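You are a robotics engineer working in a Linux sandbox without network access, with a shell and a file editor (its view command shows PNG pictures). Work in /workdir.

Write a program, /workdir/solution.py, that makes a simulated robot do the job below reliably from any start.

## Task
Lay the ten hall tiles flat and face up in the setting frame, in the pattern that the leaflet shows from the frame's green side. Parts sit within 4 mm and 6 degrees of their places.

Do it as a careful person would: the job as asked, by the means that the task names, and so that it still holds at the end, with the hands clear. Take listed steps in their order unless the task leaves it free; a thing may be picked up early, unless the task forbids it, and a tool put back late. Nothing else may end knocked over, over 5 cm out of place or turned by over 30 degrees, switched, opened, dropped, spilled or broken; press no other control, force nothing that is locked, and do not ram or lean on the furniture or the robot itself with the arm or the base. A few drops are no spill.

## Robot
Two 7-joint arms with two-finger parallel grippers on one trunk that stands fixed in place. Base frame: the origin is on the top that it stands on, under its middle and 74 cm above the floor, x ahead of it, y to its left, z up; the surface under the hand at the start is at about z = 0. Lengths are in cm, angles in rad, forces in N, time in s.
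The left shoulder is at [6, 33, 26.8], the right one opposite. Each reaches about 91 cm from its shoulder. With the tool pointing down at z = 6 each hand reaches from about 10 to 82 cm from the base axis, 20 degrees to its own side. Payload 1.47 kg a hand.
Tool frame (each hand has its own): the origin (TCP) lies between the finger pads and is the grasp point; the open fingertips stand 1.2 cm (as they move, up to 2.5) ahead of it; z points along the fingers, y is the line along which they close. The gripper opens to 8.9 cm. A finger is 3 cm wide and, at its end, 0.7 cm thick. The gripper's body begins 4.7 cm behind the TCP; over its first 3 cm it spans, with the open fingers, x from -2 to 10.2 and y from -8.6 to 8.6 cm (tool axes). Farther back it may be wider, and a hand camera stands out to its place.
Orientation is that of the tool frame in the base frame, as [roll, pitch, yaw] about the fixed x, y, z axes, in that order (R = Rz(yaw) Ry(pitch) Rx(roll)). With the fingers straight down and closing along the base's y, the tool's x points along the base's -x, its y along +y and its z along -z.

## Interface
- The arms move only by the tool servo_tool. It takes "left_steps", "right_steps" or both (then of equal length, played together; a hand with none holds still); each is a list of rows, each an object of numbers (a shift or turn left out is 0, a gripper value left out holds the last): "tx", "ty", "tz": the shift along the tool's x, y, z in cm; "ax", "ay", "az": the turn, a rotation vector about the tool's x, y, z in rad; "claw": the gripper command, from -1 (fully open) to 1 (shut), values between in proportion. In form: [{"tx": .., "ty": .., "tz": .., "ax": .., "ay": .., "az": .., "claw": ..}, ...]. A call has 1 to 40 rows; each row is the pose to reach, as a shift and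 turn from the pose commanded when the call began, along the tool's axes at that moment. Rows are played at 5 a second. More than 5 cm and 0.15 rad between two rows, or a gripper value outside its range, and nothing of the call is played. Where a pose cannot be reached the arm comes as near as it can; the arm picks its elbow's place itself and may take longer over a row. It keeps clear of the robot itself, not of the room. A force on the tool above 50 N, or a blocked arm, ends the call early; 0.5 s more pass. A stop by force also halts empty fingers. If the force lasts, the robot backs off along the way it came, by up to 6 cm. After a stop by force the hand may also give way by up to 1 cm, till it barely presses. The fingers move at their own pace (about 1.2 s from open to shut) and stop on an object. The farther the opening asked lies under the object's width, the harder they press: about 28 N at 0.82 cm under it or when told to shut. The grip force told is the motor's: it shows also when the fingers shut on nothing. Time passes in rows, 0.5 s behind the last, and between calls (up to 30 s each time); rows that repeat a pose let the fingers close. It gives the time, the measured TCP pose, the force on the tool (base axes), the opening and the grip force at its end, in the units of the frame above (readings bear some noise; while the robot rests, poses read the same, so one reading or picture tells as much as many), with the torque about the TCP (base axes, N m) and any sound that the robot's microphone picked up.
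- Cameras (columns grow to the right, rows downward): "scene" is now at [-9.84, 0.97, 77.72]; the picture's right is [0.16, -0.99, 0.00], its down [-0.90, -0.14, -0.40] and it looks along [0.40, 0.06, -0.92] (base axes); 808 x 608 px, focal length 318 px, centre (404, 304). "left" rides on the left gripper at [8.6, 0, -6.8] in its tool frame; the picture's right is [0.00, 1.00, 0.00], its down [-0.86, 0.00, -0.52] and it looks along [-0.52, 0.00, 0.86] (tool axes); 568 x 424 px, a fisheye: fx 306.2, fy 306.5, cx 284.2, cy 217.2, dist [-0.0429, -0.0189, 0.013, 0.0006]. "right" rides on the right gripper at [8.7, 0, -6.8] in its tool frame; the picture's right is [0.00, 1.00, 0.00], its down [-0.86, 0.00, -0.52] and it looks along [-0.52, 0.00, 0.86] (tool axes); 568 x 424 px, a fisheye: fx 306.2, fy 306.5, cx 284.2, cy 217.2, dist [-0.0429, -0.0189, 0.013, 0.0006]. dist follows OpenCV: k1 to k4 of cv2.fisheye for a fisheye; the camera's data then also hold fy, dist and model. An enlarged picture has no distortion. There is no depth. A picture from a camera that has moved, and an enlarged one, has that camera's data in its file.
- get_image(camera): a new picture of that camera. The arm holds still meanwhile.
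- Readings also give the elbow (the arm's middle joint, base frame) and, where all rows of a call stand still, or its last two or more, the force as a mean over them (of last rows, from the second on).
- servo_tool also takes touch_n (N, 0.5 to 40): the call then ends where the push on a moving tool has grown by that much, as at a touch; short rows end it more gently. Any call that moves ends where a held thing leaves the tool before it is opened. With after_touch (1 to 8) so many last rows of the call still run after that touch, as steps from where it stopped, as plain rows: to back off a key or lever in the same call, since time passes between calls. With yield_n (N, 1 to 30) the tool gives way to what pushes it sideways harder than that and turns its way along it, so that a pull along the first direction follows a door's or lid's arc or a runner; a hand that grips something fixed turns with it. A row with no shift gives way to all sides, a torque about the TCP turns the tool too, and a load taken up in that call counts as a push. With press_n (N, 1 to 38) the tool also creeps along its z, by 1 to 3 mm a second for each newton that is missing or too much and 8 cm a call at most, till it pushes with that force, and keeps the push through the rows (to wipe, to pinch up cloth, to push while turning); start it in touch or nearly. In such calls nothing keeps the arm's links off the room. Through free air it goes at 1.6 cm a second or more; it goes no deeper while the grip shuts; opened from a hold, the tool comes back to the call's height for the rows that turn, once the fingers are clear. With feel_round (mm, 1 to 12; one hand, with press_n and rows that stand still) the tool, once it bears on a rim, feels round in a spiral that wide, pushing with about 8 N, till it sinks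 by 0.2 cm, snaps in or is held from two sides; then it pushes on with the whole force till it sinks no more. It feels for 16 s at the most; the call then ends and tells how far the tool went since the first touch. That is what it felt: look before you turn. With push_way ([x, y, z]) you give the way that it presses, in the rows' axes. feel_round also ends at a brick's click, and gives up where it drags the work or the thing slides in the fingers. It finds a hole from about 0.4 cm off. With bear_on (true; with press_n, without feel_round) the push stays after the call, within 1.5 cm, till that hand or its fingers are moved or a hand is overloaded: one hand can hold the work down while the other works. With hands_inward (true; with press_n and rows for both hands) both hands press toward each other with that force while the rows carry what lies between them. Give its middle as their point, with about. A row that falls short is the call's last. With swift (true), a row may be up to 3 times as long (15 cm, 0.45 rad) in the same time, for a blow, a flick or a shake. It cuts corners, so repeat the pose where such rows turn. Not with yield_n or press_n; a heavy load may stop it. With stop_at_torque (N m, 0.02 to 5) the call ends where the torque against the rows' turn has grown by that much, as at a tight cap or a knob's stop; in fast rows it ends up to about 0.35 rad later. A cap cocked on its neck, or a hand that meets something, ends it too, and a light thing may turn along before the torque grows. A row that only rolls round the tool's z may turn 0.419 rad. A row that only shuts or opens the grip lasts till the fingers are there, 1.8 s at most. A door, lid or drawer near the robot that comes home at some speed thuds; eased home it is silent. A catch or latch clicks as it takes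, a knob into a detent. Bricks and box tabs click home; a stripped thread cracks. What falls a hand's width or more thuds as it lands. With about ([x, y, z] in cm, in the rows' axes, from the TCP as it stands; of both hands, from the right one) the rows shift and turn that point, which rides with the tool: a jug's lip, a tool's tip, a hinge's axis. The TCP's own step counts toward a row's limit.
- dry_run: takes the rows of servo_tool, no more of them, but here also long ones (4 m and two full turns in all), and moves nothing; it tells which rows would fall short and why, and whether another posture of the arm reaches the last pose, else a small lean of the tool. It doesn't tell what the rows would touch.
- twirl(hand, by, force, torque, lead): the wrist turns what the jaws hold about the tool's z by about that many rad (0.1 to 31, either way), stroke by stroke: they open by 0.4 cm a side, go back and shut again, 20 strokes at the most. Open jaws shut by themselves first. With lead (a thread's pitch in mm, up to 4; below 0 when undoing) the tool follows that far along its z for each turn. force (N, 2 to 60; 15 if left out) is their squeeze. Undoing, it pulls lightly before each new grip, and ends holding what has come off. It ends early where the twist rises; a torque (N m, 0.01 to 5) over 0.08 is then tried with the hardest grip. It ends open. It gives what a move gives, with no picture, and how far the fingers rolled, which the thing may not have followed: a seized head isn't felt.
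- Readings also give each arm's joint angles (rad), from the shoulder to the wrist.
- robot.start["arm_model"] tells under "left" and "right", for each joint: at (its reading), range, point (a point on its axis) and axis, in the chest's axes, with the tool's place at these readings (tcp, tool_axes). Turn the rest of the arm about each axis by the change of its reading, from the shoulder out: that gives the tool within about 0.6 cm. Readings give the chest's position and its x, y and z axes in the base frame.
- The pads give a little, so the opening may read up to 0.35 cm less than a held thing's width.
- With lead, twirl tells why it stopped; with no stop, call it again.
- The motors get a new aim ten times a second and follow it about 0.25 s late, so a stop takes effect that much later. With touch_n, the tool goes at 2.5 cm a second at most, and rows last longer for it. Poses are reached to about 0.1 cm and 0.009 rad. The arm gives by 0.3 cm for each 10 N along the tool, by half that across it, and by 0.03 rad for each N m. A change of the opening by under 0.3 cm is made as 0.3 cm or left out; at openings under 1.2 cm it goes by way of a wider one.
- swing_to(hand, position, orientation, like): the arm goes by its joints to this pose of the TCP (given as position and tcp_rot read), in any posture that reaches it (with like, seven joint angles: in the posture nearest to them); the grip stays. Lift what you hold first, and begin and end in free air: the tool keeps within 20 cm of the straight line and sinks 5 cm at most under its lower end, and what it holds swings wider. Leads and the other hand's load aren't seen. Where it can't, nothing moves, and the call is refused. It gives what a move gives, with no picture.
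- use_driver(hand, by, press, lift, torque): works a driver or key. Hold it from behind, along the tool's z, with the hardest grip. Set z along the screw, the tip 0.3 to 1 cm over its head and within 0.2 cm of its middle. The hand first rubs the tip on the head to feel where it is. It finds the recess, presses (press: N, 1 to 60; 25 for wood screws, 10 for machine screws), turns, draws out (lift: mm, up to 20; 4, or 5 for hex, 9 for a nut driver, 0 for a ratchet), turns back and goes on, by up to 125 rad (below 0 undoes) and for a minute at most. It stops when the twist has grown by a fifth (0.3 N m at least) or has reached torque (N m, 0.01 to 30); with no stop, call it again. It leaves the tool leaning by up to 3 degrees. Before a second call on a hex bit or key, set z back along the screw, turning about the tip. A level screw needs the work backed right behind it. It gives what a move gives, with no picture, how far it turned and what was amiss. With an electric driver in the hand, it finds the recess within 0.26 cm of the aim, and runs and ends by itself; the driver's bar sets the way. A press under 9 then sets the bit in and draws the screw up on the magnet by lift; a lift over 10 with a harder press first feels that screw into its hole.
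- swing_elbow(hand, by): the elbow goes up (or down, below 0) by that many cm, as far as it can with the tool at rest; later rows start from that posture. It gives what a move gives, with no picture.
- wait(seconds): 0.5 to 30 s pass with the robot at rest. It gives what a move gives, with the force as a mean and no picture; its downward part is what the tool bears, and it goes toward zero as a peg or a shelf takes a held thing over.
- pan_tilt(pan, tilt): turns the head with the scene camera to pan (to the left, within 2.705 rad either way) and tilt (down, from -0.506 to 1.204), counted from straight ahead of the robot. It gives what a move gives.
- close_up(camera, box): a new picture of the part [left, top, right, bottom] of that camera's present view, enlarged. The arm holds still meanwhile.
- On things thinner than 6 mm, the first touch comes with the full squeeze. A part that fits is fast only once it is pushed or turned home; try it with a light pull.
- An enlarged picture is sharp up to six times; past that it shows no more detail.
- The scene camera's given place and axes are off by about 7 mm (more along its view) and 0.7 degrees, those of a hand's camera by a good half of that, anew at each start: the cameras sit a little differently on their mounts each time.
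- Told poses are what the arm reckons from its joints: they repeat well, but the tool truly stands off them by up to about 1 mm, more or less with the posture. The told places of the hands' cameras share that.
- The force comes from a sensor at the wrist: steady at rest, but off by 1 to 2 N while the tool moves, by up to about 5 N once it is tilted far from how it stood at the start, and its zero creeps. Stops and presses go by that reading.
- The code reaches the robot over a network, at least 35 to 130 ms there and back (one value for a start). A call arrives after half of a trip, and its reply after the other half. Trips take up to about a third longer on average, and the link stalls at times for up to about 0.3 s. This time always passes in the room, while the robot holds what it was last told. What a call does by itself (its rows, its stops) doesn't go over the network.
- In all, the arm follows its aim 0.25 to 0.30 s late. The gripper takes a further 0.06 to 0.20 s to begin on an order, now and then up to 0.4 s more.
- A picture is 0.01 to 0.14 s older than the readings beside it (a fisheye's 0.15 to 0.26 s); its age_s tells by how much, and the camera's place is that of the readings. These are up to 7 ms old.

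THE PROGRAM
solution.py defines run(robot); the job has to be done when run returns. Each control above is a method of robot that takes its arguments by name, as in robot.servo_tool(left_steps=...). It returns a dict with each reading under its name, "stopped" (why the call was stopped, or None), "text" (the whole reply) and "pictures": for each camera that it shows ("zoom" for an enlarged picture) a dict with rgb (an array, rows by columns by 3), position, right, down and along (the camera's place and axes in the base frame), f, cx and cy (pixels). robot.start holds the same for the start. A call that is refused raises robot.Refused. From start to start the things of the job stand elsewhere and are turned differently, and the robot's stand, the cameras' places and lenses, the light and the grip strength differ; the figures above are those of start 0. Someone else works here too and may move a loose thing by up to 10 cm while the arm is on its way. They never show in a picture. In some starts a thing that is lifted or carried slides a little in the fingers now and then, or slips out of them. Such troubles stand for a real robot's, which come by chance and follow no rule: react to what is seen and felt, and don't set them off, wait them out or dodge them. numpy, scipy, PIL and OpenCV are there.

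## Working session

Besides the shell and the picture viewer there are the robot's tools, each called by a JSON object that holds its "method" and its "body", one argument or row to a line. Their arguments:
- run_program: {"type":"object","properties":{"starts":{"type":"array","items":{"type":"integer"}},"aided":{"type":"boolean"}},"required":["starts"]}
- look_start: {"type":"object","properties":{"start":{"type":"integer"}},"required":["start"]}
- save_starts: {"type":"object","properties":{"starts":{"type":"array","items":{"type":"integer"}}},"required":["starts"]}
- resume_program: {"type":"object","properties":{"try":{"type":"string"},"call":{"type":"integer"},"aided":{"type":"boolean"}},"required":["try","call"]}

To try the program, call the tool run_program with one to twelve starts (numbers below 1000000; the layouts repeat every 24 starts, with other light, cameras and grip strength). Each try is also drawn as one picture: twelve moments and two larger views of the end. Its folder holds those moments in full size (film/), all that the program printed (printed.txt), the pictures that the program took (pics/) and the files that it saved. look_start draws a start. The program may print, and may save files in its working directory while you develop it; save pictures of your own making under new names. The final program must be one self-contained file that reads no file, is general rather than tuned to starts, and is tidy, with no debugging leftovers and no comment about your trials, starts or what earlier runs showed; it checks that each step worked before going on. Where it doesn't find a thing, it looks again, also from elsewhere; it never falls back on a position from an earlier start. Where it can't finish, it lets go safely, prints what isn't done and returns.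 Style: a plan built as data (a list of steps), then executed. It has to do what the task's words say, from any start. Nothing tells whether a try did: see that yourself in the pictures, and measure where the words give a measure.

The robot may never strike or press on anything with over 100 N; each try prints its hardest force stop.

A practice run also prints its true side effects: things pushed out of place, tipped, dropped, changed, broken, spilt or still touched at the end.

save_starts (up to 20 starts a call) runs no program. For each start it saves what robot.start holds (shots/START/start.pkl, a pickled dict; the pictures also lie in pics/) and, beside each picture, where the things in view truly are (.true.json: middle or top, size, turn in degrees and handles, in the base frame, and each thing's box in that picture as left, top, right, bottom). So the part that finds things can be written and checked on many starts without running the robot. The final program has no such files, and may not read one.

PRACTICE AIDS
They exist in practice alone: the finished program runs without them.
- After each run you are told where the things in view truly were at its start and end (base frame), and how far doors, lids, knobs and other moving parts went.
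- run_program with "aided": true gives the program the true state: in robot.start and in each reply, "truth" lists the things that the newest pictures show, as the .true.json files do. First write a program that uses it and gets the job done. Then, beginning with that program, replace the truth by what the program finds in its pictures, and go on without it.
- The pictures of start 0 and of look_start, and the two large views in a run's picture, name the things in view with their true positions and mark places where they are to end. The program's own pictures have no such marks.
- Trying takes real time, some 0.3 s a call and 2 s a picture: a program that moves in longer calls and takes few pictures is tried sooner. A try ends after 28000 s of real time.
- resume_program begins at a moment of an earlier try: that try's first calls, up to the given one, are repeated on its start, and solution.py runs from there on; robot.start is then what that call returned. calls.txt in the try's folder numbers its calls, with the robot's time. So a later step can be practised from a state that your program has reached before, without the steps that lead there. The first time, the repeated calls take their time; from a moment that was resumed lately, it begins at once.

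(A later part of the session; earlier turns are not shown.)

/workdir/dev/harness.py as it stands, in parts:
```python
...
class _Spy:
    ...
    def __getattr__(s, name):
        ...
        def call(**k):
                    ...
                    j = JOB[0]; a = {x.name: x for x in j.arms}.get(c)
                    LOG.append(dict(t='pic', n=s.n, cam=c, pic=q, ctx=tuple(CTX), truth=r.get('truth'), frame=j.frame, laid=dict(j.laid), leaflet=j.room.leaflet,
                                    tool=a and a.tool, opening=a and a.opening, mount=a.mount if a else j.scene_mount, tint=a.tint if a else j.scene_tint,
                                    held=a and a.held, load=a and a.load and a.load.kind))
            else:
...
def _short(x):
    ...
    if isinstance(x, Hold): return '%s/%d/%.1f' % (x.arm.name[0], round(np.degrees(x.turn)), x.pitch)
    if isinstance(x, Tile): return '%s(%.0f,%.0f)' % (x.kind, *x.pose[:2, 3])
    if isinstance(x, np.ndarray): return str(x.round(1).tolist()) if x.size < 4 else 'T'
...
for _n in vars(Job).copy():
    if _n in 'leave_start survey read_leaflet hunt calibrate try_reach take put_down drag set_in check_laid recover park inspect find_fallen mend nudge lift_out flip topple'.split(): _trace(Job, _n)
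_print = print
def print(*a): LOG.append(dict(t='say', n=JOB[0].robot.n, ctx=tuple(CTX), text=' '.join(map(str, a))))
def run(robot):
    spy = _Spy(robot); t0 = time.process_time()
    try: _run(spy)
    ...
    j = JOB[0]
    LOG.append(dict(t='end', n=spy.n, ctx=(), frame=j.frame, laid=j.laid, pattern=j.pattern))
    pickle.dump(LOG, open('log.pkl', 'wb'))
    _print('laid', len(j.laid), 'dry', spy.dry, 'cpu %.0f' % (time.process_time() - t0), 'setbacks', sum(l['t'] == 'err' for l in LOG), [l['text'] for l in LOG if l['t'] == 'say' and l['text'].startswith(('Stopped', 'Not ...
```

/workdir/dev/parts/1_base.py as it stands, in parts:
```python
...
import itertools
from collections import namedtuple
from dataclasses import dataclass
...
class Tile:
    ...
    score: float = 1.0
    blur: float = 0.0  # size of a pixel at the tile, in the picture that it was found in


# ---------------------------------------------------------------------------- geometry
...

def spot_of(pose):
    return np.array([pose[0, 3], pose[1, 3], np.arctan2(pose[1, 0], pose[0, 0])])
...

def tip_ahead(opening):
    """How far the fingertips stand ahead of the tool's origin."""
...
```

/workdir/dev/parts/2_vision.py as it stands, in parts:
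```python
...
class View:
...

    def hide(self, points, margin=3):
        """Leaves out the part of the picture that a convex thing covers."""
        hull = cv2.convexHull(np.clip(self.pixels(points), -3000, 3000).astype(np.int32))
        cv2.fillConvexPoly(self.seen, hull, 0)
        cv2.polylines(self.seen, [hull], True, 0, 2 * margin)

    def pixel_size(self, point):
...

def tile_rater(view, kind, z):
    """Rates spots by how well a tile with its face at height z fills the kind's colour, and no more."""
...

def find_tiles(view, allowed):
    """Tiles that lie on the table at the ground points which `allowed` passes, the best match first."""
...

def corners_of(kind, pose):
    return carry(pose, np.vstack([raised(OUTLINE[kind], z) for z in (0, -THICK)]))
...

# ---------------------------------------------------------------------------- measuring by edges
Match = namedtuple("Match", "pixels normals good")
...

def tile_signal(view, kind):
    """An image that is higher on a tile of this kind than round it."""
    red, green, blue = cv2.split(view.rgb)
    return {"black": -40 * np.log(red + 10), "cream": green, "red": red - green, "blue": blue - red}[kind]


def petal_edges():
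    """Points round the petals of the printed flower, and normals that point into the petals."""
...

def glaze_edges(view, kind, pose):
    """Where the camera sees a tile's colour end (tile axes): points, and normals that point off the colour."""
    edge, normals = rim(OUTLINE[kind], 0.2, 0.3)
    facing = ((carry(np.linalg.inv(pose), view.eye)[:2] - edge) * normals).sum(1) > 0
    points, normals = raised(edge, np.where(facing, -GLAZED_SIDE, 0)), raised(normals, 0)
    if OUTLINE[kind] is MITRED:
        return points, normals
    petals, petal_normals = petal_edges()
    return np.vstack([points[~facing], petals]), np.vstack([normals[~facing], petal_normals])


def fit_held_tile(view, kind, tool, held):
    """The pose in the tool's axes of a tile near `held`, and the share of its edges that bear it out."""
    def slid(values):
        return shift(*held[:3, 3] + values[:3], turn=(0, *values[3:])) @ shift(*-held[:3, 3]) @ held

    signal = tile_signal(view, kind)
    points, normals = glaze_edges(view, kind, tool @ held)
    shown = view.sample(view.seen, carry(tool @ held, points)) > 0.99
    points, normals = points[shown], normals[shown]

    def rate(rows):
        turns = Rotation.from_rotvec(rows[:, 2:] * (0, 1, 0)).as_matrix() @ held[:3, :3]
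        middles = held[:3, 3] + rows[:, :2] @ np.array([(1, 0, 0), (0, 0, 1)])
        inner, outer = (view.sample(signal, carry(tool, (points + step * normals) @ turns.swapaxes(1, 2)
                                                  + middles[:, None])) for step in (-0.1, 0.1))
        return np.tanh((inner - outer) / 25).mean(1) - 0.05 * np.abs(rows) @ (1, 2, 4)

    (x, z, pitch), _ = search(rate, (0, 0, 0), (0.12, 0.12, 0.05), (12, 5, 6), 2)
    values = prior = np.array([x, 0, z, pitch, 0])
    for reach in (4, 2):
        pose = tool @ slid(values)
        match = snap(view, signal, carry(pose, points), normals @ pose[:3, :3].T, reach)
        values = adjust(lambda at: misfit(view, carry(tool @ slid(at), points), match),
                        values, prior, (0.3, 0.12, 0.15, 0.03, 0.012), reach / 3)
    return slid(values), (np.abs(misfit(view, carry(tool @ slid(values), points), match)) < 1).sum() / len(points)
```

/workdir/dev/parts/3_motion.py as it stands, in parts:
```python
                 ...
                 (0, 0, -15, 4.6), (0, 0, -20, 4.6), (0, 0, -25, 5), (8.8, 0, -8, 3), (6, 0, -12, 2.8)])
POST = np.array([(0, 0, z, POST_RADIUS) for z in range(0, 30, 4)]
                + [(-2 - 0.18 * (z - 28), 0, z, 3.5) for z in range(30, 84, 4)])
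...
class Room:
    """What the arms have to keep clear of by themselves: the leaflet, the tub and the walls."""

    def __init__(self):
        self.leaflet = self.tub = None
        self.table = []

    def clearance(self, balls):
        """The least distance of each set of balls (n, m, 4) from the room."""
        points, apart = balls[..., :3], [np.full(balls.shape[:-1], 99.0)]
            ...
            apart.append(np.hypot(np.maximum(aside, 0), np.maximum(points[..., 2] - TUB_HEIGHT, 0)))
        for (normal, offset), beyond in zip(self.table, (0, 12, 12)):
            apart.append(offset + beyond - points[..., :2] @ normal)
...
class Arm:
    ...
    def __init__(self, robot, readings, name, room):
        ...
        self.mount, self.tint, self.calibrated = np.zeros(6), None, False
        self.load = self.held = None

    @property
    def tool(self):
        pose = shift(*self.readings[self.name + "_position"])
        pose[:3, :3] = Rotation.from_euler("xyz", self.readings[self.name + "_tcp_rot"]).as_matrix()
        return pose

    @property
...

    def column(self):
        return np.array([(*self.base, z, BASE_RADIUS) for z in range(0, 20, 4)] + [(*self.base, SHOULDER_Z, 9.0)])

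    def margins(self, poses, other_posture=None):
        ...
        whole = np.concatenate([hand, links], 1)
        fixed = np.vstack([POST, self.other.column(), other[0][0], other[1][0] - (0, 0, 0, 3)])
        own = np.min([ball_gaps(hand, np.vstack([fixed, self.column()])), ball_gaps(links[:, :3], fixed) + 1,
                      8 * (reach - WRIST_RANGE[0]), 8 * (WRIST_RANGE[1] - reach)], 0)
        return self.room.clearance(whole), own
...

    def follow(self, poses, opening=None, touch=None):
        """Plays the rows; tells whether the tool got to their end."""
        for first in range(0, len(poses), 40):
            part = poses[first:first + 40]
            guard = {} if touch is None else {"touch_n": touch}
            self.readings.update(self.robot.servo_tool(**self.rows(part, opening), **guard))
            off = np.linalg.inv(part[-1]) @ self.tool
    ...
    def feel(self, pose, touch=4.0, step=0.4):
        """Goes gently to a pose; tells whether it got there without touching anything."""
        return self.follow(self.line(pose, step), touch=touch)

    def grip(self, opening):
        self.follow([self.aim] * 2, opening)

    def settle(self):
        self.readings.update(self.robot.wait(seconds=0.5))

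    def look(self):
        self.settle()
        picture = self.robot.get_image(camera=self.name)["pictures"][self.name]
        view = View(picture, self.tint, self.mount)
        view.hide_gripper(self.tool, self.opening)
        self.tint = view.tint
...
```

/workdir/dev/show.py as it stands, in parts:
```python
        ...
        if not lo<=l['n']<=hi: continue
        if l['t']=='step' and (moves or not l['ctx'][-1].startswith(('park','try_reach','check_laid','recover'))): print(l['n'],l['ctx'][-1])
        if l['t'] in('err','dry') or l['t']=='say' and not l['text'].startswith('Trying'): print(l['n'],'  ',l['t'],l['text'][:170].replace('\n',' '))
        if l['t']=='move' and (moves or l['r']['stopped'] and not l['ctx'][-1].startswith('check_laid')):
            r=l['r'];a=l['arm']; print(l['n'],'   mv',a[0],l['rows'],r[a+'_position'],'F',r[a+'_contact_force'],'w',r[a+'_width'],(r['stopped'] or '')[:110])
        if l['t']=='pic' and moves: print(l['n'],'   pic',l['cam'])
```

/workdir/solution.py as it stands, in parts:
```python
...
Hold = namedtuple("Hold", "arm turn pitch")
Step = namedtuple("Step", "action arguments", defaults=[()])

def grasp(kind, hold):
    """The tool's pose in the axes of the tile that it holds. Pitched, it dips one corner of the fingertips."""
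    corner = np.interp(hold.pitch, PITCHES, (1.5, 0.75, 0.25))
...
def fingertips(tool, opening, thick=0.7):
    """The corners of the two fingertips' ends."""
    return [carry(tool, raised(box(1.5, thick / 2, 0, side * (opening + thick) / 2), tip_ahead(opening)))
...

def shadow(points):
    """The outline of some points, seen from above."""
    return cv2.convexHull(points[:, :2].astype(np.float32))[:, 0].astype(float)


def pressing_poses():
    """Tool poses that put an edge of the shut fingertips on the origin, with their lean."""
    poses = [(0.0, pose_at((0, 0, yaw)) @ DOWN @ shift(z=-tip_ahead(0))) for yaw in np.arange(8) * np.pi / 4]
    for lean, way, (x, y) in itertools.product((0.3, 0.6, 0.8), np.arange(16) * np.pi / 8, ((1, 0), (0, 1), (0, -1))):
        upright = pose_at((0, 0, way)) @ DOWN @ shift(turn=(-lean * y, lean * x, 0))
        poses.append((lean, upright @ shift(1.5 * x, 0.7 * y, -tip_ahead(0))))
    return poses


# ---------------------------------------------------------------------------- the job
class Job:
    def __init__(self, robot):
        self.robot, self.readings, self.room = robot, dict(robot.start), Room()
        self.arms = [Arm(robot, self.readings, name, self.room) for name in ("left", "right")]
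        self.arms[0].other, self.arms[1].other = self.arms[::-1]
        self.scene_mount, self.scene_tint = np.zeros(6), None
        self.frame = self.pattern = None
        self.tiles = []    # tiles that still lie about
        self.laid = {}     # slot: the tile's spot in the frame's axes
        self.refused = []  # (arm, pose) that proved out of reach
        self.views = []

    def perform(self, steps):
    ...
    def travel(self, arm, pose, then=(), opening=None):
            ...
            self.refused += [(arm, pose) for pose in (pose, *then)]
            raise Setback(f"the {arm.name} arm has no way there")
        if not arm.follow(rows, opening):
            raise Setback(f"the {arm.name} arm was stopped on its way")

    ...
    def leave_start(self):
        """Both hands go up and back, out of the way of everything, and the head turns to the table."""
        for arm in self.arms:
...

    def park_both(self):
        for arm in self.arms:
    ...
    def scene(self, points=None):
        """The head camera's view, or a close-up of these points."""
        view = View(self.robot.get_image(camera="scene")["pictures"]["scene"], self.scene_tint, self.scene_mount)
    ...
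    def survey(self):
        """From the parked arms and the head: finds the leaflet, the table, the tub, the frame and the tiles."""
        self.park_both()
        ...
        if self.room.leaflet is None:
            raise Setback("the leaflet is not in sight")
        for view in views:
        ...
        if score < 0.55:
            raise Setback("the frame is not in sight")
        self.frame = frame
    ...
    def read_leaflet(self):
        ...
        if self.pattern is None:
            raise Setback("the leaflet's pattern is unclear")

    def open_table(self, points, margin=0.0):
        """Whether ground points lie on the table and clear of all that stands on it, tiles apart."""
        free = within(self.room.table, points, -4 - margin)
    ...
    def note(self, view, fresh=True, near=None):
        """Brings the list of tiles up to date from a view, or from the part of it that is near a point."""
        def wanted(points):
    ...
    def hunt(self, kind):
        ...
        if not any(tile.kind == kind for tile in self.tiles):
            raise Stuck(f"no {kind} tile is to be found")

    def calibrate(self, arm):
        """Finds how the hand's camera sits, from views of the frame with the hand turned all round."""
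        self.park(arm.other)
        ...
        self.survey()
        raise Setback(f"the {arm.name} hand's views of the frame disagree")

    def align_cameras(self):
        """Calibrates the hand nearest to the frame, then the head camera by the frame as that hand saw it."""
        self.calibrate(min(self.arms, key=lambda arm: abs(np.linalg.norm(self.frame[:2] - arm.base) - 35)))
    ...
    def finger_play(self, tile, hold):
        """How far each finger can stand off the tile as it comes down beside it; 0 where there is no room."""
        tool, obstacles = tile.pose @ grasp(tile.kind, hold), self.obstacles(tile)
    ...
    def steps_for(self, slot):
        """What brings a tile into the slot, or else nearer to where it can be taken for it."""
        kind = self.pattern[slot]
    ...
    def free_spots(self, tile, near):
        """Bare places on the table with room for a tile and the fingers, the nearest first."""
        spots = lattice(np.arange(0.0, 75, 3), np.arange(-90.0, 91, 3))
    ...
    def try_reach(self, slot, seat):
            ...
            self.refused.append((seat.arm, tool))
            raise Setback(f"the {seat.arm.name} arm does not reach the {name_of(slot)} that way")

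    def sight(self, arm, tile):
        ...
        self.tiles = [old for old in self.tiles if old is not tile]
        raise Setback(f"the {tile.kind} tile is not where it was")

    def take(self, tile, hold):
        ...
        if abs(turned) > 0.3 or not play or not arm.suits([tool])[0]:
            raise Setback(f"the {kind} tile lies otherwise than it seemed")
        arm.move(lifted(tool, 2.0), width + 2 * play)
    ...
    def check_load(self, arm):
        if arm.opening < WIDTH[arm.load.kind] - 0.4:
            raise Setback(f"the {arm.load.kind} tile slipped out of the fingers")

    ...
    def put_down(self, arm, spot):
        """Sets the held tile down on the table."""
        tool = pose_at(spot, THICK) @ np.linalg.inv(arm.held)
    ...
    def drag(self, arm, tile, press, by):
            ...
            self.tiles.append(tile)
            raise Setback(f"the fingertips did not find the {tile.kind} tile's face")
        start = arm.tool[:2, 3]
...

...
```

```bash
cd /workdir/dev; cp -r parts parts_v1; python3 - <<'E'
p='parts/1_base.py'; s=open(p).read()
s=s.replace('''def spot_of(pose):''','''def poses_at(rows):
    """Poses from rows of (x, y, z, yaw, tilt about its own x, tilt about its own y)."""
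    poses = np.tile(np.eye(4), (len(rows), 1, 1))
    poses[:, :3, :3] = Rotation.from_euler("ZXY", rows[:, 3:]).as_matrix()
    poses[:, :3, 3] = rows[:, :3]
    return poses


def lifted(pose, by):
    return shift(z=by) @ pose


def spot_of(pose):''')
s=s.replace('''def tip_ahead(opening):''','''def shadow(points):
    """The outline of some points, seen from above."""
    return cv2.convexHull(points[:, :2].astype(np.float32))[:, 0].astype(float)


def corners_of(tile):
    return carry(tile.pose, np.vstack([raised(OUTLINE[tile.kind], z) for z in (0, -THICK)]))


def footprint(tile):
    return shadow(corners_of(tile))


def overlap(tile, other):
    return gap(footprint(tile), footprint(other))[0] < -0.8


def distance(tile, other):
    return np.linalg.norm((tile.pose - other.pose)[:2, 3])


def top_of(kind, edge_up):
    """The pose, in a tile's axes, of its uppermost side: the face (0), or the edge towards +y (1) or -y (-1)."""
    return shift(0, edge_up * WIDTH[kind] / 2, -abs(edge_up) * THICK / 2, (-edge_up * np.pi / 2, 0, 0))


def tip_ahead(opening):''')
s=s.replace('''    blur: float = 0.0  # size of a pixel at the tile, in the picture that it was found in
''','''    blur: float = 0.0  # size of a pixel at the tile, in the picture that it was found in
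    edge_up: int = 0   # see top_of
''')
s=s.replace("from collections import namedtuple","from collections import Counter, namedtuple")
open(p,'w').write(s)

p='parts/2_vision.py'; s=open(p).read()
a=s.index('def tile_rater('); b=s.index('def find_tiles(')
s=s[:a]+'''def tile_rater(views, maps, kind, edge_up=0, band=0.2):
    """Rates poses of a tile's uppermost side by how well the tile fills the colour maps, and no more."""
    outline, depth = OUTLINE[kind], GLAZED_SIDE
    if edge_up:
        outline = box(outline[:, 0].max(), GLAZED_SIDE / 2, 0, edge_up * (GLAZED_SIDE - THICK) / 2)
        depth = WIDTH[kind]
    edge, normals = rim(outline, 1.0, 0.4 if edge_up else 0.6)
    edge, normals, steps = np.tile(edge, (2, 1)), np.tile(normals, (2, 1)), np.repeat((band, 3 * band), len(edge))
    level = -(edge_up == 1) * np.maximum(0, np.abs(edge[:, 0]) - MITRED[3, 0])
    inside, outside = (raised(edge + side * steps[:, None] * normals, level) for side in (-0.75, 1))
    foot = raised(outside[:, :2], np.where(normals[:, 1] * edge_up > 0.5, level, -depth))

    def rate(poses):
        turns, middles, marks = poses[:, :3, :3].swapaxes(1, 2), poses[:, None, :3, 3], []
        for view, colour in zip(views, maps):
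            eye = (view.eye - middles) @ poses[:, :3, :3]
            facing = ((eye - outside)[..., :2] * normals).sum(-1, keepdims=True) > 0
            marks.append(view.sample(colour, inside @ turns + middles).mean(1)
                         - view.sample(colour, np.where(facing, foot, outside) @ turns + middles).mean(1))
        return np.mean(marks, 0)

    return rate


def fit_flat_tile(view, kind, seed):
    """The best match near a ground point for a tile that lies flat on the table, face up."""
    rater = tile_rater([view], [view.colour[kind] * view.seen], kind)

    def best_near(row, steps, counts, rounds):
        return search(lambda rows: rater(poses_at(rows)), row, (steps[0], steps[0], 0, steps[1], 0, 0),
                      (counts[0], counts[0], 0, counts[1], 0, 0), rounds)

    rough, _ = best_near((*seed, THICK, 0, 0, 0), (0.7, np.pi / 12), (4, 12 if OUTLINE[kind] is MITRED else 3), 2)
    row, score = max((best_near(rough + (0, 0, 0, flip, 0, 0), (0.3, 0.06), (2, 2), 3) for flip in (0, np.pi)),
                     key=lambda pair: pair[1])
    pose = poses_at(row[None])[0]
    if OUTLINE[kind] is SQUARE:
        flower = carry(pose, raised(lattice(*[np.linspace(-0.8, 0.8, 5)] * 2), 0))
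        score *= ramp(1 - view.match(kind, flower).mean(), 0.1, 0.25)
    return Tile(kind, pose, score, view.pixel_size(pose[:3, 3]))


'''+s[b:]
a=s.index('def corners_of('); b=s.index('# ---------------------------------------------------------------------------- measuring by edges')
s=s[:a]+'''def unexplained(view, kind, known):
    """The view's map of a kind's colour, damped where known tiles account for it."""
    weight = np.ones_like(view.seen)
    for tile in known:
        if tile.kind == kind:
            view.cover(weight, corners_of(tile), 0.35)
    return view.colour[kind] * view.seen * weight


def find_stray(views, kind, known, near):
    """A tile that lies near a point in any way, such as tilted, on other things or on its edge; or None."""
    maps = [unexplained(view, kind, known) for view in views]
    points = (near + lattice(*[np.arange(-18, 18, 0.4)] * 2)).reshape(90, 90, 2)
    colour = np.mean([view.sample(image, raised(points, 3.0)) for view, image in zip(views, maps)], 0)
    seeds = peaks(points, cv2.GaussianBlur(colour, (0, 0), 2.5), 0.2, 3.5)[:5]
    best = Tile(kind, np.eye(4), 0.0)
    for edge_up in (0, 1, -1) if OUTLINE[kind] is MITRED else (0, 1):
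        rough, fine = (tile_rater(views, maps, kind, edge_up, band) for band in (0.2, 0.1))
        top = WIDTH[kind] if edge_up else THICK
        starts = [search(lambda rows: rough(poses_at(rows)), (*seed, top + z, 0, 0, 0), (0.8, 0.8, 0, np.pi / 10, 0, 0),
                         (3, 3, 0, 10, 0, 0), 1) for seed in seeds for z in (0, 1, 1.9, 2.7, 3.5)]
        for row, _ in sorted(starts, key=lambda pair: -pair[1])[:4]:
            tries = [climb(lambda rows: rough(poses_at(rows)), row + (0, 0, 0, flip, 0, 0), TILE_STEPS)
                     for flip in (0, np.pi)]
            row, score = climb(lambda rows: fine(poses_at(rows)), max(tries, key=lambda pair: pair[1])[0], TILE_STEPS / 3)
            if score - 0.05 * abs(edge_up) > best.score:
                pose = poses_at(row[None])[0] @ np.linalg.inv(top_of(kind, edge_up))
                best = Tile(kind, pose, score - 0.05 * abs(edge_up), 0.05, edge_up)
    return best if best.score > 0.33 else None


def refit_laid(views, tile, known):
    """A tile that lies flat on the frame's bed, measured anew near where it is thought to be."""
    rate = tile_rater(views, [unexplained(view, tile.kind, known) for view in views], tile.kind, band=0.15)
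    row, score = search(lambda rows: rate(tile.pose @ poses_at(rows)) - 0.03 * np.abs(rows) @ (1, 1, 0, 5, 0, 0),
                        np.zeros(6), (0.3, 0.3, 0, 0.06, 0, 0), (5, 5, 0, 5, 0, 0))
    return Tile(tile.kind, tile.pose @ poses_at(row[None])[0], score, 0.05)


'''+s[b:]
s=s.replace('''    def hide(self, points, margin=3):
        """Leaves out the part of the picture that a convex thing covers."""
        hull = cv2.convexHull(np.clip(self.pixels(points), -3000, 3000).astype(np.int32))
        cv2.fillConvexPoly(self.seen, hull, 0)
        cv2.polylines(self.seen, [hull], True, 0, 2 * margin)
''','''    def cover(self, image, points, value):
        """Paints the part of an image that a convex thing covers, and a little more."""
        hull = cv2.convexHull(np.clip(self.pixels(points), -3000, 3000).astype(np.int32))
        cv2.fillConvexPoly(image, hull, value)
        cv2.polylines(image, [hull], True, value, 6)

    def hide(self, points):
        self.cover(self.seen, points, 0)
''')
s=s.replace('''def tile_rater(views''','''TILE_STEPS = np.array([0.35, 0.35, 0.45, 0.1, 0.15, 0.1])


def tile_rater(views''',1)
a=s.index('def tile_signal(')
s=s[:a]+'''def tile_signal(view, kind):
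    """An image that is higher on a tile of this kind than round it."""
    red, green, blue = cv2.split(view.rgb)
    return {"black": -red, "cream": green, "red": red - green, "blue": blue - red}[kind]


'''+s[s.index('def petal_edges'):s.index('def glaze_edges')]+'''def glaze_edges(view, kind, pose):
    """Where the camera sees a tile's colour end (tile axes): points, and normals that point off the colour."""
    edge, normals = rim(OUTLINE[kind], 0.2, 0.3)
    facing = ((carry(np.linalg.inv(pose), view.eye)[:2] - edge) * normals).sum(1) > 0
    face, normals = raised(edge, 0), raised(normals, 0)
    parts = [(face[~facing], normals[~facing])]
    if OUTLINE[kind] is SQUARE:
        parts.append(petal_edges())
    else:
        parts += [(face[facing] + (0, 0, z), normals[facing]) for z in (-GLAZED_SIDE, 0)[:1 + (kind == "cream")]]
    points, normals = map(np.vstack, zip(*parts))
    shown = view.sample(view.seen, carry(pose, points)) > 0.99
    return points[shown], normals[shown]


class Load:
    """A tile in the fingers. Its edges in a first picture, as it still lies on the table, show how it slides later."""

    def __init__(self, tile, held, width):
        self.kind, self.edge_up, self.origin = tile.kind, tile.edge_up, tile.pose[:2, 3]
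        self.held, self.width = held, width  # the tile's pose in the tool's axes, and its width between the fingers
        self.points = self.normals = None
        self.bias = 0.0

    def slid(self, rows):
        """The poses after slides of (x, y, z, pitch, yaw) in the tool's axes."""
        slides = poses_at(np.column_stack([rows[:, :3] + self.held[:3, 3], rows[:, 4], 0 * rows[:, 0], rows[:, 3]]))
        return slides @ shift(*-self.held[:3, 3]) @ self.held

    def fit(self, view, tool, middle, counts, leeway):
        """The tile's pose, and the misfit of each edge point (nan where no edge shows)."""
        signal, points = tile_signal(view, self.kind), self.points

        def rate(rows):
            poses = tool @ self.slid(rows)
            inner, outer = (view.sample(signal, (points + step * self.normals) @ poses[:, :3, :3].swapaxes(1, 2)
                                        + poses[:, None, :3, 3]) for step in (-0.08, 0.08))
            return np.tanh((inner - outer) / 25).mean(1) - 0.012 * np.abs(rows / leeway).sum(1)

        def errors(values):
            pixels = view.pixels(carry(tool @ self.slid(values[None])[0], points))
            return ((pixels - match.pixels) * match.normals).sum(1) - self.bias

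        values, _ = search(rate, middle, (0.1, 0.1, 0.1, 0.04, 0.02), counts, 2)
        for reach in (3, 2):
            pose = tool @ self.slid(values[None])[0]
            match = snap(view, signal, carry(pose, points), self.normals @ pose[:3, :3].T, reach)
            values = adjust(lambda at: 0.4 * errors(at)[match.good], values, np.zeros(5), leeway, reach / 8)
        return self.slid(values[None])[0], np.where(match.good, errors(values), np.nan)

    def learn(self, view, tool):
        """Measures the tile as it lies flat on the table; tells whether it is there."""
        self.held = np.linalg.inv(tool) @ pose_at(spot_of(tool @ self.held), THICK)
        self.points, self.normals = glaze_edges(view, self.kind, tool @ self.held)
        self.held, errors = self.fit(view, tool, np.zeros(5), (6, 1, 0, 0, 1), np.array([0.4, 0.15, 0.003, 0.001, 0.02]))
        self.bias = np.nan_to_num(errors)
        return np.mean(np.abs(errors) < 1.5) > 0.35

    def track(self, view, tool):
        """Follows any slide of the tile since the last picture."""
        held, errors = self.fit(view, tool, (0, 0, 0.25, 0, 0), (4, 0, 5, 4, 0), np.array([0.1, 0.02, 0.3, 0.02, 0.003]))
        if np.mean(np.abs(errors) < 1) > 0.3:
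            self.held = held


'''
open(p,'w').write(s)

p='parts/1_base.py'; s=open(p).read()
s=s.rstrip('\n')+'''


def climb(score, start, steps):
    """Walks uphill from grid point to neighbouring grid point, then again in shorter steps."""
    best, around = np.array(start, float), lattice(*[(0, -1, 1)] * len(steps))
    for size in (1.0, 0.5):
        for _ in range(8):
            marks = score(best + size * around * steps)
            best += size * around[marks.argmax()] * steps
            if marks.argmax() == 0:
                break
    return best, marks.max()


'''
open(p,'w').write(s)

p='parts/3_motion.py'; s=open(p).read()
s=s.replace("POST = np.array([(0, 0, z, POST_RADIUS) for z in range(0, 30, 4)]","POST = np.array([(0, 0, z, 5.0) for z in range(0, 30, 4)]")
s=s.replace('''    """What the arms have to keep clear of by themselves: the leaflet, the tub and the walls."""

    def __init__(self):
        self.leaflet = self.tub = None
''','''    """What the arms have to keep clear of by themselves: the leaflet, the tub, the frame and the walls."""

    def __init__(self):
        self.leaflet = self.tub = self.frame = None
''')
s=s.replace('''        """The least distance of each set of balls (n, m, 4) from the room."""''','''        """The least distance of each set of balls (n, m, 4) from the room; the fingers may be at the frame."""''')
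s=s.replace('''        for (normal, offset), beyond in zip(''','''        if self.frame is not None:
            outside = np.abs(carry(np.linalg.inv(pose_at(self.frame)), points)) - (*RAILS, LAID_Z)
            apart.append(np.linalg.norm(np.maximum(outside, 0), axis=-1))
            apart[-1][..., :FINGER_BALLS] = 99.0
        for (normal, offset), beyond in zip(''')
s=s.replace("POST = np.array(","FINGER_BALLS = 4\nPOST = np.array(",1)
s=s.replace("        self.load = self.held = None\n","        self.load = None\n")
s=s.replace('''    def column(self):
        return np.array([(*self.base, z, BASE_RADIUS) for z in range(0, 20, 4)] + [(*self.base, SHOULDER_Z, 9.0)])''','''    def column(self, shoulder):
        return np.array([(*self.base, z, BASE_RADIUS) for z in range(0, 20, 4)] + [(*self.base, SHOULDER_Z, shoulder)])''')
s=s.replace("self.other.column()","self.other.column(11.2)").replace("self.column()","self.column(9.0)")
s=s.replace("8 * (WRIST_RANGE[1] - reach)]","2 * (WRIST_RANGE[1] - reach)]")
s=s.replace('''    def follow(self, poses, opening=None, touch=None):
        """Plays the rows; tells whether the tool got to their end."""
        for first in range(0, len(poses), 40):
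            part = poses[first:first + 40]
            guard = {} if touch is None else {"touch_n": touch}
''','''    def follow(self, poses, opening=None, **guard):
        """Plays the rows; tells whether the tool got to their end."""
        for first in range(0, len(poses), 40):
            part = poses[first:first + 40]
''')
s=s.replace("return self.follow(self.line(pose, step), touch=touch)","return self.follow(self.line(pose, step), touch_n=touch)")
s=s.replace('''    def grip(self, opening):''','''    def rub(self, path):
        """Draws the tool level along a path of offsets while it presses lightly downwards."""
        down = (-self.aim[2, :3]).tolist()
        self.follow([shift(*offset) @ self.aim for offset in path], press_n=5.0, push_way=down, touch_n=20.0)
        self.aim = self.tool

    def grip(self, opening):''')
s=s.replace('''    def settle(self):
        self.readings.update(self.robot.wait(seconds=0.5))

    def look(self):
        self.settle()
''','''    def look(self):
        """The hand camera's view, once the arm has come to rest."""
        self.readings.update(self.robot.wait(seconds=0.5))
        self.aim = self.tool
''')
open(p,'w').write(s.rstrip('\n')+'\n\n\n')
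E
cat > parts/4_job.py <<'E'
# ---------------------------------------------------------------------------- holding tiles
GRIP_DEPTH = 0.65  # how far the fingertips reach down a tile's sides
CARRY_Z = 6.6      # height of a carried tile's face
LIFT = CARRY_Z - THICK
PITCHES = (0.0, 0.3, 0.55)
LAY_OVER = 0.8     # let go at this slope, a tile that stood on its edge tips onto its back
Hold = namedtuple("Hold", "arm turn pitch along depth edge_up", defaults=[0.0, 0.0, GRIP_DEPTH, 0])
Step = namedtuple("Step", "action arguments", defaults=[()])


def width_in(kind, hold):
    return THICK if hold.edge_up else WIDTH[kind]


def grasp(kind, hold):
    """The tool's pose in the axes of the tile that it holds. Pitched, it dips one corner of the fingertips."""
    corner = np.interp(hold.pitch, PITCHES, (1.5, 0.75, 0.25))
    return (top_of(kind, hold.edge_up) @ shift(turn=(0, 0, hold.turn))
            @ shift(hold.along - corner, 0, -hold.depth - 0.3 * hold.pitch) @ DOWN
            @ shift(turn=(0, hold.pitch, 0)) @ shift(1.5, 0, -tip_ahead(width_in(kind, hold))))


def turns_of(tile):
    return np.arange(0, 4, 2 if OUTLINE[tile.kind] is MITRED or tile.edge_up else 1) * np.pi / 2


def same_hold(kind, one, other):
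    return one.arm is other.arm and one.pitch == other.pitch and (one.turn == other.turn or OUTLINE[kind] is SQUARE)


def release_pose(tile, spot):
    """The pose in which a tile is let go on the table, so that it comes to lie face up."""
    pose = pose_at(spot) @ shift(turn=(tile.edge_up * LAY_OVER, 0, 0))
    return lifted(pose, -corners_of(Tile(tile.kind, pose))[:, 2].min())


def fingertips(tool, opening, thick=0.7):
    """The corners of the two fingertips' ends."""
    return [carry(tool, raised(box(1.5, thick / 2, 0, side * (opening + thick) / 2), tip_ahead(opening)))
            for side in (1, -1)]


def lowest_tip(tool):
    """The middle of the lowest part of the shut fingertips."""
    tips = np.vstack(fingertips(tool, 0.0))
    return np.r_[tips[tips[:, 2] < tips[:, 2].min() + 0.1, :2].mean(0), tips[:, 2].min()]


def pressing_poses():
    """Tool poses that put the shut fingertips, or an edge of them, on the origin; and the cost of each."""
    poses = [(pose_at((0, 0, yaw)) @ DOWN @ shift(z=-tip_ahead(0)), 3 * abs(np.sin(yaw))) for yaw in EIGHT_WAYS]
    for lean, way, (x, y) in itertools.product((0.3, 0.6, 0.8), np.arange(16) * np.pi / 8, ((1, 0), (0, 1), (0, -1))):
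        upright = pose_at((0, 0, way)) @ DOWN @ shift(turn=(-lean * y, lean * x, 0))
        poses.append((upright @ shift(1.5 * x, 0.7 * y, -tip_ahead(0)), 20 * lean))
    return map(np.array, zip(*poses))


def path_through(*corners, step=0.3):
    """Offsets, a step apart, that lead from where the tool is through these corners."""
    corners = np.array([(0, 0), *corners], float)
    return np.vstack([np.linspace(a, b, int(np.linalg.norm(b - a) / step) + 2)[1:] for a, b in zip(corners, corners[1:])])


def name_of(slot):
    return f"{slot[1]} slot of the {slot[0]} bay"


EIGHT_WAYS = np.arange(8) * np.pi / 4
PRESSES, PRESS_COSTS = pressing_poses()
FRAME_SOLIDS = np.array([raised(box(*BOARD), BED_Z), raised(box(0.2, BAY), RAIL_Z)]
                        + [raised(box(RAILS[0], 0.9, 0, side * (RAILS[1] - 0.9)), RAIL_Z) for side in (1, -1)]
                        + [raised(box(0.9, RAILS[1], side * (RAILS[0] - 0.9)), RAIL_Z) for side in (1, -1)])


# ---------------------------------------------------------------------------- what is known
class Work:
    """Where the things are thought to be, and what follows from that."""

    def __init__(self):
        self.room = Room()
        self.pattern = None
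        self.laid = {}     # slot: the tile's spot in the frame's axes
        self.tiles = []    # tiles that lie flat on the table
        self.strays = []   # tiles that lie tilted, on edge, or on the frame but in no slot
        self.missing = []  # (kind, point): tiles that were lost near a point
        self.frame_lost = self.in_doubt = False
        self.views = []
        self.bases = []

    def on_frame(self, spot, z=LAID_Z):
        return pose_at(self.room.frame) @ pose_at(spot, z)

    def in_frame(self, pose):
        return spot_of(np.linalg.inv(pose_at(self.room.frame)) @ pose)

    def laid_tiles(self, but=None):
        return [Tile(self.pattern[slot], self.on_frame(spot)) for slot, spot in self.laid.items() if slot != but]

    def off_slot(self, tile, slot):
        """A tile's shift (frame axes) and turn from its place in a slot."""
        off = self.in_frame(tile.pose) - SLOTS[slot]
        repeats = 4 if OUTLINE[tile.kind] is SQUARE else 1
        return off[:2], wrap(repeats * off[2]) / repeats

    def slot_under(self, tile):
        """The empty slot of its kind that a tile lies nearly in, or None."""
        for slot in SLOTS:
            off, turn = self.off_slot(tile, slot)
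            if (slot not in self.laid and self.pattern[slot] == tile.kind and not tile.edge_up
                    and np.linalg.norm(off) < 1.5 and abs(turn) < 0.3):
                return slot
        return None

    def obstacles(self, tile, above=0.0):
        """The outlines of the things, other than this tile, that stand higher than `above`."""
        solids = [corners_of(other) for other in self.tiles + self.strays + self.laid_tiles() if other is not tile]
        solids += [spread(self.room.frame, solid)[0] for solid in FRAME_SOLIDS] + [leaflet_corners(self.room.leaflet)]
        return [shadow(solid) for solid in solids if solid[:, 2].max() > above]

    def open_table(self, points, margin=0.0):
        """Whether ground points lie on the table and clear of all that stands on it, tiles apart."""
        room = self.room
        free = within(room.table, points, -4 - margin)
        for spot, half in ((room.frame, BOARD), (room.leaflet, (SHEET_WIDTH / 2, SHEET_FOOT))):
            local = carry(np.linalg.inv(pose_at(spot)), raised(points, 0))[..., :2]
            free &= np.linalg.norm(np.maximum(np.abs(local) - half, 0), axis=-1) > margin
        rounds = [(base, BASE_RADIUS) for base in self.bases] + [((0, 0), POST_RADIUS), (room.tub, TUB_RADIUS + 4)]
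        for middle, radius in rounds:
            if middle is not None:
                free &= np.linalg.norm(points - middle, axis=-1) > radius + margin
        return free

    def free_spots(self, tile, near):
        """Bare places on the table with room for a tile and the fingers, the nearest first."""
        spots = lattice(np.arange(0.0, 75, 3), np.arange(-90.0, 91, 3))
        spots = spots[self.open_table(spots, 6.5)]
        for outline in self.obstacles(tile):
            spots = spots[gap(box(0.1, 0.1), outline, spots) > 6.5]
        ring = spots[:, None] + 5 * heading(EIGHT_WAYS)
        spots = spots[wood_at(self.views, raised(ring, 0)).mean(1) > 0.6]
        return spots[np.argsort(np.linalg.norm(spots - near, axis=1))]

    def forget(self, tile):
        self.tiles, self.strays = ([old for old in group if old is not tile] for group in (self.tiles, self.strays))

    def lose(self, tile):
        self.forget(tile)
        self.missing.append((tile.kind, tile.pose[:2, 3]))

    def note(self, view, fresh=True, near=None):
        """Brings the list of tiles up to date from a view, or from the part of it that is near a point."""
        def wanted(points):
            return self.open_table(points) & (near is None or np.linalg.norm(points - near, axis=-1) < 17)

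        view.hide(leaflet_corners(self.room.leaflet))
        if fresh:
            self.tiles = [tile for tile in self.tiles if not is_gone(view, tile)]
        found = [tile for tile in find_tiles(view, wanted) if self.open_table(tile.pose[:2, 3])]
        for tile in found:
            twins = [old for old in self.tiles if old not in found and old.kind == tile.kind
                     and (overlap(old, tile) or distance(old, tile) < 3)]
            if all(tile.score - tile.blur + 0.1 * fresh > old.score - old.blur for old in twins):
                self.tiles = [old for old in self.tiles if old not in twins] + [tile]
        return found

    def sight(self, view, tile):
        """The tile as a view from close by shows it now."""
        for seen in self.note(view, near=tile.pose[:2, 3]):
            if seen.kind == tile.kind and distance(seen, tile) < 2.5:
                self.tiles = [old for old in self.tiles if old is not tile and old is not seen
                              and not (old.kind == seen.kind and overlap(old, seen))] + [seen]
                return seen
        self.forget(tile)
        if not is_gone(view, tile) and tile.score > 0.65:
            self.lose(tile)
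        raise Setback(f"the {tile.kind} tile is not where it was")

    def follow_frame(self, *views):
        """Measures the frame anew; tells how far it is from where it was."""
        before = self.room.frame
        fits = [fit_frame(view, before) for view in views]
        if all(spot is None for spot in fits):
            for view in views:
                view.hide(leaflet_corners(self.room.leaflet))
            rough, score = max(map(find_frame, views), key=lambda pair: pair[1])
            fits = [fit_frame(view, rough) for view in views] if score > 0.35 else []
        changes = [np.r_[spot[:2] - before[:2], wrap(spot[2] - before[2])] for spot in fits if spot is not None]
        if not changes:
            self.frame_lost = True
            raise Setback("the frame is not where it was")
        change = np.median(changes, 0)
        self.room.frame = before + change
        moved = np.linalg.norm(change[:2]) + 10 * abs(change[2])
        self.in_doubt |= bool(self.laid) and moved > 1.5
        return moved

    def packing_way(self, slot):
        """The direction (frame axes) that leads away from the slots of the bay that are still to be filled."""
        later = [SLOTS[other][:2] - (BAYS[slot[0]], 0) for other in SLOTS
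                 if other[0] == slot[0] and other != slot and other not in self.laid]
        away = -np.sum(later + [np.zeros(2)], 0)
        return away / max(np.linalg.norm(away), 1e-6)

    def seating(self, slot):
        """Offsets from a slot: clear of the laid tiles, clear of the rails too, and where most room is left."""
        outline = spread(SLOTS[slot], OUTLINE[self.pattern[slot]])[0]
        offsets = lattice(*[np.arange(-0.9, 0.91, 0.02)] * 2)
        to_rails = (BAY - np.abs(outline - (BAYS[slot[0]], 0) + offsets[:, None])).min((1, 2))
        to_tiles = np.min([gap(outline, spread(spot, OUTLINE[self.pattern[other]])[0], offsets)
                           for other, spot in self.laid.items()] + [np.ones(len(offsets))], 0)
        length, play = np.linalg.norm(offsets, axis=1), np.minimum(to_rails, to_tiles + 0.1)
        inside = np.argmax(np.minimum(play, 0.35) - 0.05 * length)
        entry = np.argmax(np.minimum(to_tiles, 0.5) - 0.05 * np.linalg.norm(offsets - offsets[inside], axis=1))
        rail_gap = 0.2 if (slot[0], "middle") in self.laid else 0.03
        packed = np.minimum(to_tiles - 0.03, 0) + np.minimum(to_rails - rail_gap, 0) + np.minimum(0.22 - length, 0)
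        way = self.packing_way(slot)
        rest = np.argmax(10 * packed + offsets @ way - 0.3 * length) if way.any() else inside
        return offsets[entry], offsets[inside], offsets[rest]


def is_gone(view, tile):
    face = carry(tile.pose, raised(rim(0.6 * OUTLINE[tile.kind], 0.5, 0.1)[0], 0))
    return view.pixel_size(tile.pose[:3, 3]) < 0.3 and view.match("wood", face).mean() > 0.7


# ---------------------------------------------------------------------------- choosing the steps
class Planner:
    """Turns what is known into the next few steps."""

    def __init__(self, work, arms):
        self.work, self.arms = work, arms
        self.refused = []         # (arm, pose) that did not work out
        self.settled = Counter()  # slot: how often its tile has been rubbed in
        self.random = np.random.default_rng(0)

    def allowed(self, arm, pose):
        return not any(other is arm and np.linalg.norm((pose - bad)[:3, 3]) < 1.5
                       and np.abs((pose - bad)[:3, :3]).max() < 0.15 for other, bad in self.refused)

    @staticmethod
    def effort(arm, tools):
        """For each tool pose, a cost that grows near the limits of room, reach and wrist."""
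        room, own = np.min([arm.margins(poses) for poses in (tools, lifted(tools, LIFT))], 0)
        roll = np.abs([arm.posture_of(tool)[3] for tool in tools])
        cost = 8 * np.maximum(0, 5 - room) + 8 * np.maximum(0, 3 - own) + 2 * roll + 40 * np.maximum(0, roll - 2.5)
        return np.where((room > 1) & (own > 0), cost, np.inf)

    @staticmethod
    def swap_cost(arm):
        return 20 * (not arm.other.is_parked) + 15 * (not arm.calibrated)

    def holds(self, tile, pitch, along=0.0, depth=GRIP_DEPTH):
        """The holds on a tile that an arm can reach, each with its cost."""
        found = []
        for arm in self.arms:
            holds = [Hold(arm, turn, pitch, along, depth, tile.edge_up) for turn in turns_of(tile)]
            tools = np.array([tile.pose @ grasp(tile.kind, hold) for hold in holds])
            found += [(hold, cost) for hold, tool, cost in zip(holds, tools, self.effort(arm, tools))
                      if cost < np.inf and self.allowed(arm, tool)]
        return found

    def finger_play(self, tile, hold):
        """How far each finger can stand off the tile as it comes down beside it; 0 where there is no room."""
        tool = tile.pose @ grasp(tile.kind, hold)
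        for play in (1.2, 0.8, 0.5, 0.3):
            tips = fingertips(tool, width_in(tile.kind, hold) + 2 * play)
            if all(tip[:, 2].min() > 0.1 and gap(shadow(tip), outline)[0] > 0.3 * play + 0.1
                   for tip in tips for outline in self.work.obstacles(tile, tip[:, 2].min() - 0.05)):
                return play
        return 0.0

    def pickings(self, tiles, *manner):
        """The ways to pick up these tiles, as (cost, tile, hold), the cheapest first."""
        found = []
        for tile in tiles:
            for hold, cost in self.holds(tile, *manner):
                if play := self.finger_play(tile, hold):
                    cost += self.swap_cost(hold.arm) + 0.3 * np.linalg.norm(tile.pose[:2, 3] - self.work.room.frame[:2])
                    found.append((cost + 30 * (1.2 - play) + 150 * max(0, 0.75 - tile.score), tile, hold))
        return sorted(found, key=lambda option: option[0])

    def put_spot(self, tile, arm, held, near, seats=()):
        """Where a held tile can be put down, so that it can then be taken in one of the holds `seats`; or None."""
        spots = np.array([(*spot, yaw) for spot in self.work.free_spots(tile, near)[:150] for yaw in EIGHT_WAYS])
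        for part in np.array_split(spots, len(spots) // 120 + 1) if len(spots) else ():
            tools = np.array([release_pose(tile, spot) for spot in part]) @ np.linalg.inv(held)
            flat = np.array([pose_at(spot, THICK) for spot in part])
            after = [self.effort(seat.arm, flat @ grasp(tile.kind, seat)) for seat in seats] or [0]
            costs = self.effort(arm, tools) + np.min(after, 0) + 0.3 * np.linalg.norm(part[:, :2] - part[0, :2], axis=1)
            for best in np.argsort(costs):
                if costs[best] < 18 and self.allowed(arm, tools[best]):
                    return part[best]
        return None

    def press_way(self, options):
        """The best of some (cost, tile, path) for drawing a tile along by its face, as (arm, tile, press, path)."""
        ways = []
        for (cost, tile, path), arm in itertools.product(options, self.arms):
            top = tile.pose @ top_of(tile.kind, tile.edge_up)
            presses = pose_at(spot_of(top), top[2, 3]) @ PRESSES
            costs = np.maximum(self.effort(arm, presses), self.effort(arm, shift(*path[-1]) @ presses))
            costs += cost + PRESS_COSTS + self.swap_cost(arm) / 3
            ways += [(costs[i], (arm, tile, presses[i], path)) for i in np.flatnonzero(costs < np.inf)]
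        return next((way for _, way in sorted(ways, key=lambda way: way[0]) if self.allowed(way[0], way[2])), None)

    def drags(self, tile):
        """Free ways over the table to where the tile can be picked up, as (cost, tile, path)."""
        outline, obstacles = footprint(tile), self.work.obstacles(tile)
        for length, angle in itertools.product((4, 7, 10, 14, 19), np.arange(16) * np.pi / 8):
            path = path_through(length * heading(angle), step=0.5)
            corners = self.work.open_table(outline + path[:, None], 0.6)
            if (any(gap(outline, other, path).min() < min(0.8, gap(outline, other)[0] - 0.01)
                    or gap(outline, other, path[-1:])[0] < 1.5 for other in obstacles)
                    or np.any(corners < corners[0]) or not self.work.open_table(tile.pose[:2, 3] + path[-1], 3)):
                continue
            if any(cost < 12 for _, cost in self.holds(Tile(tile.kind, shift(*path[-1]) @ tile.pose), 0.0)):
                yield length + 100 * (1 - tile.score), tile, path

    def shoves(self, tile):
        """Short ways that may free a stray tile's sides for the fingers, as (cost, tile, path)."""
        moves = np.vstack([length * heading(np.arange(16) * np.pi / 8) for length in (1.5, 3.0)])
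        outline, heights = footprint(tile), corners_of(tile)[:, 2]
        room = [gap(outline, other, moves) for other in self.work.obstacles(tile, heights.max() - 1.2)]
        bumps = [gap(outline, other, moves) - min(0, gap(outline, other)[0])
                 for other in self.work.obstacles(tile, heights.min() + 0.4)]
        merit = np.minimum(np.min(room, 0), 1.5) + 2 * np.minimum(np.min(bumps, 0), 0)
        merit += self.random.normal(0, 0.3, len(moves))
        return [(-10 * merit[i], tile, path_through(moves[i])) for i in np.argsort(-merit)[:3]]

    def settling(self, tile, slot):
        """The way to rub a tile that lies nearly in its slot down into it: there, round and against its neighbours."""
        there = -self.work.off_slot(tile, slot)[0]
        rounds = [there + radius * heading(angle) for radius in (0.3, 0.55) for angle in EIGHT_WAYS]
        path = path_through(there, *rounds, there, there + 0.7 * self.work.packing_way(slot))
        return self.press_way([(0, tile, spread(self.work.room.frame * (0, 0, 1), path)[0])])

    def stray_steps(self, tile):
        slot = self.work.slot_under(tile)
        if slot is not None and self.settled[slot] < 2 and (way := self.settling(tile, slot)):
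            self.settled[slot] += 1
            return [Step("settle", (slot, *way)), Step("check_laid", (slot, way[0]))]
        for pitch, depth, along in itertools.product(PITCHES[:2], (GRIP_DEPTH, 0.4), (0, 1.2, -1.2, 2.4, -2.4)):
            for _, _, hold in self.pickings([tile], pitch, along, depth):
                held = np.linalg.inv(grasp(tile.kind, hold))
                if (spot := self.put_spot(tile, hold.arm, held, tile.pose[:2, 3])) is not None:
                    return [Step("take_stray", (tile, hold)), Step("put_down", (hold.arm, spot))]
        if way := self.press_way(self.shoves(tile)):
            return [Step("shove", way)]
        raise Stuck(f"a fallen {tile.kind} tile is out of reach")

    def mending_steps(self):
        """What has to be put right before the laying can go on."""
        work = self.work
        if work.frame_lost:
            return [Step("survey")]
        for arm in self.arms:
            if arm.load is not None:
                return [Step("put_aside", (arm,))]
        if work.missing:
            return [Step("find_lost", work.missing[-1])]
        if work.strays:
            return self.stray_steps(max(work.strays, key=lambda tile: tile.pose[2, 3]))
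        return [Step("inspect")] if work.in_doubt else []

    def laying_steps(self, slot):
        """What brings a tile into the slot, or else nearer to where it can be taken for it."""
        kind = self.work.pattern[slot]
        tiles = [tile for tile in self.work.tiles if tile.kind == kind]
        if not tiles:
            return [Step("hunt", (kind,))]
        seated = Tile(kind, self.work.on_frame(SLOTS[slot]))
        seats = next(filter(None, (self.holds(seated, pitch) for pitch in PITCHES)), [])
        direct = [(cost + seat_cost, tile, hold, seat) for pitch in {seat.pitch for seat, _ in seats}
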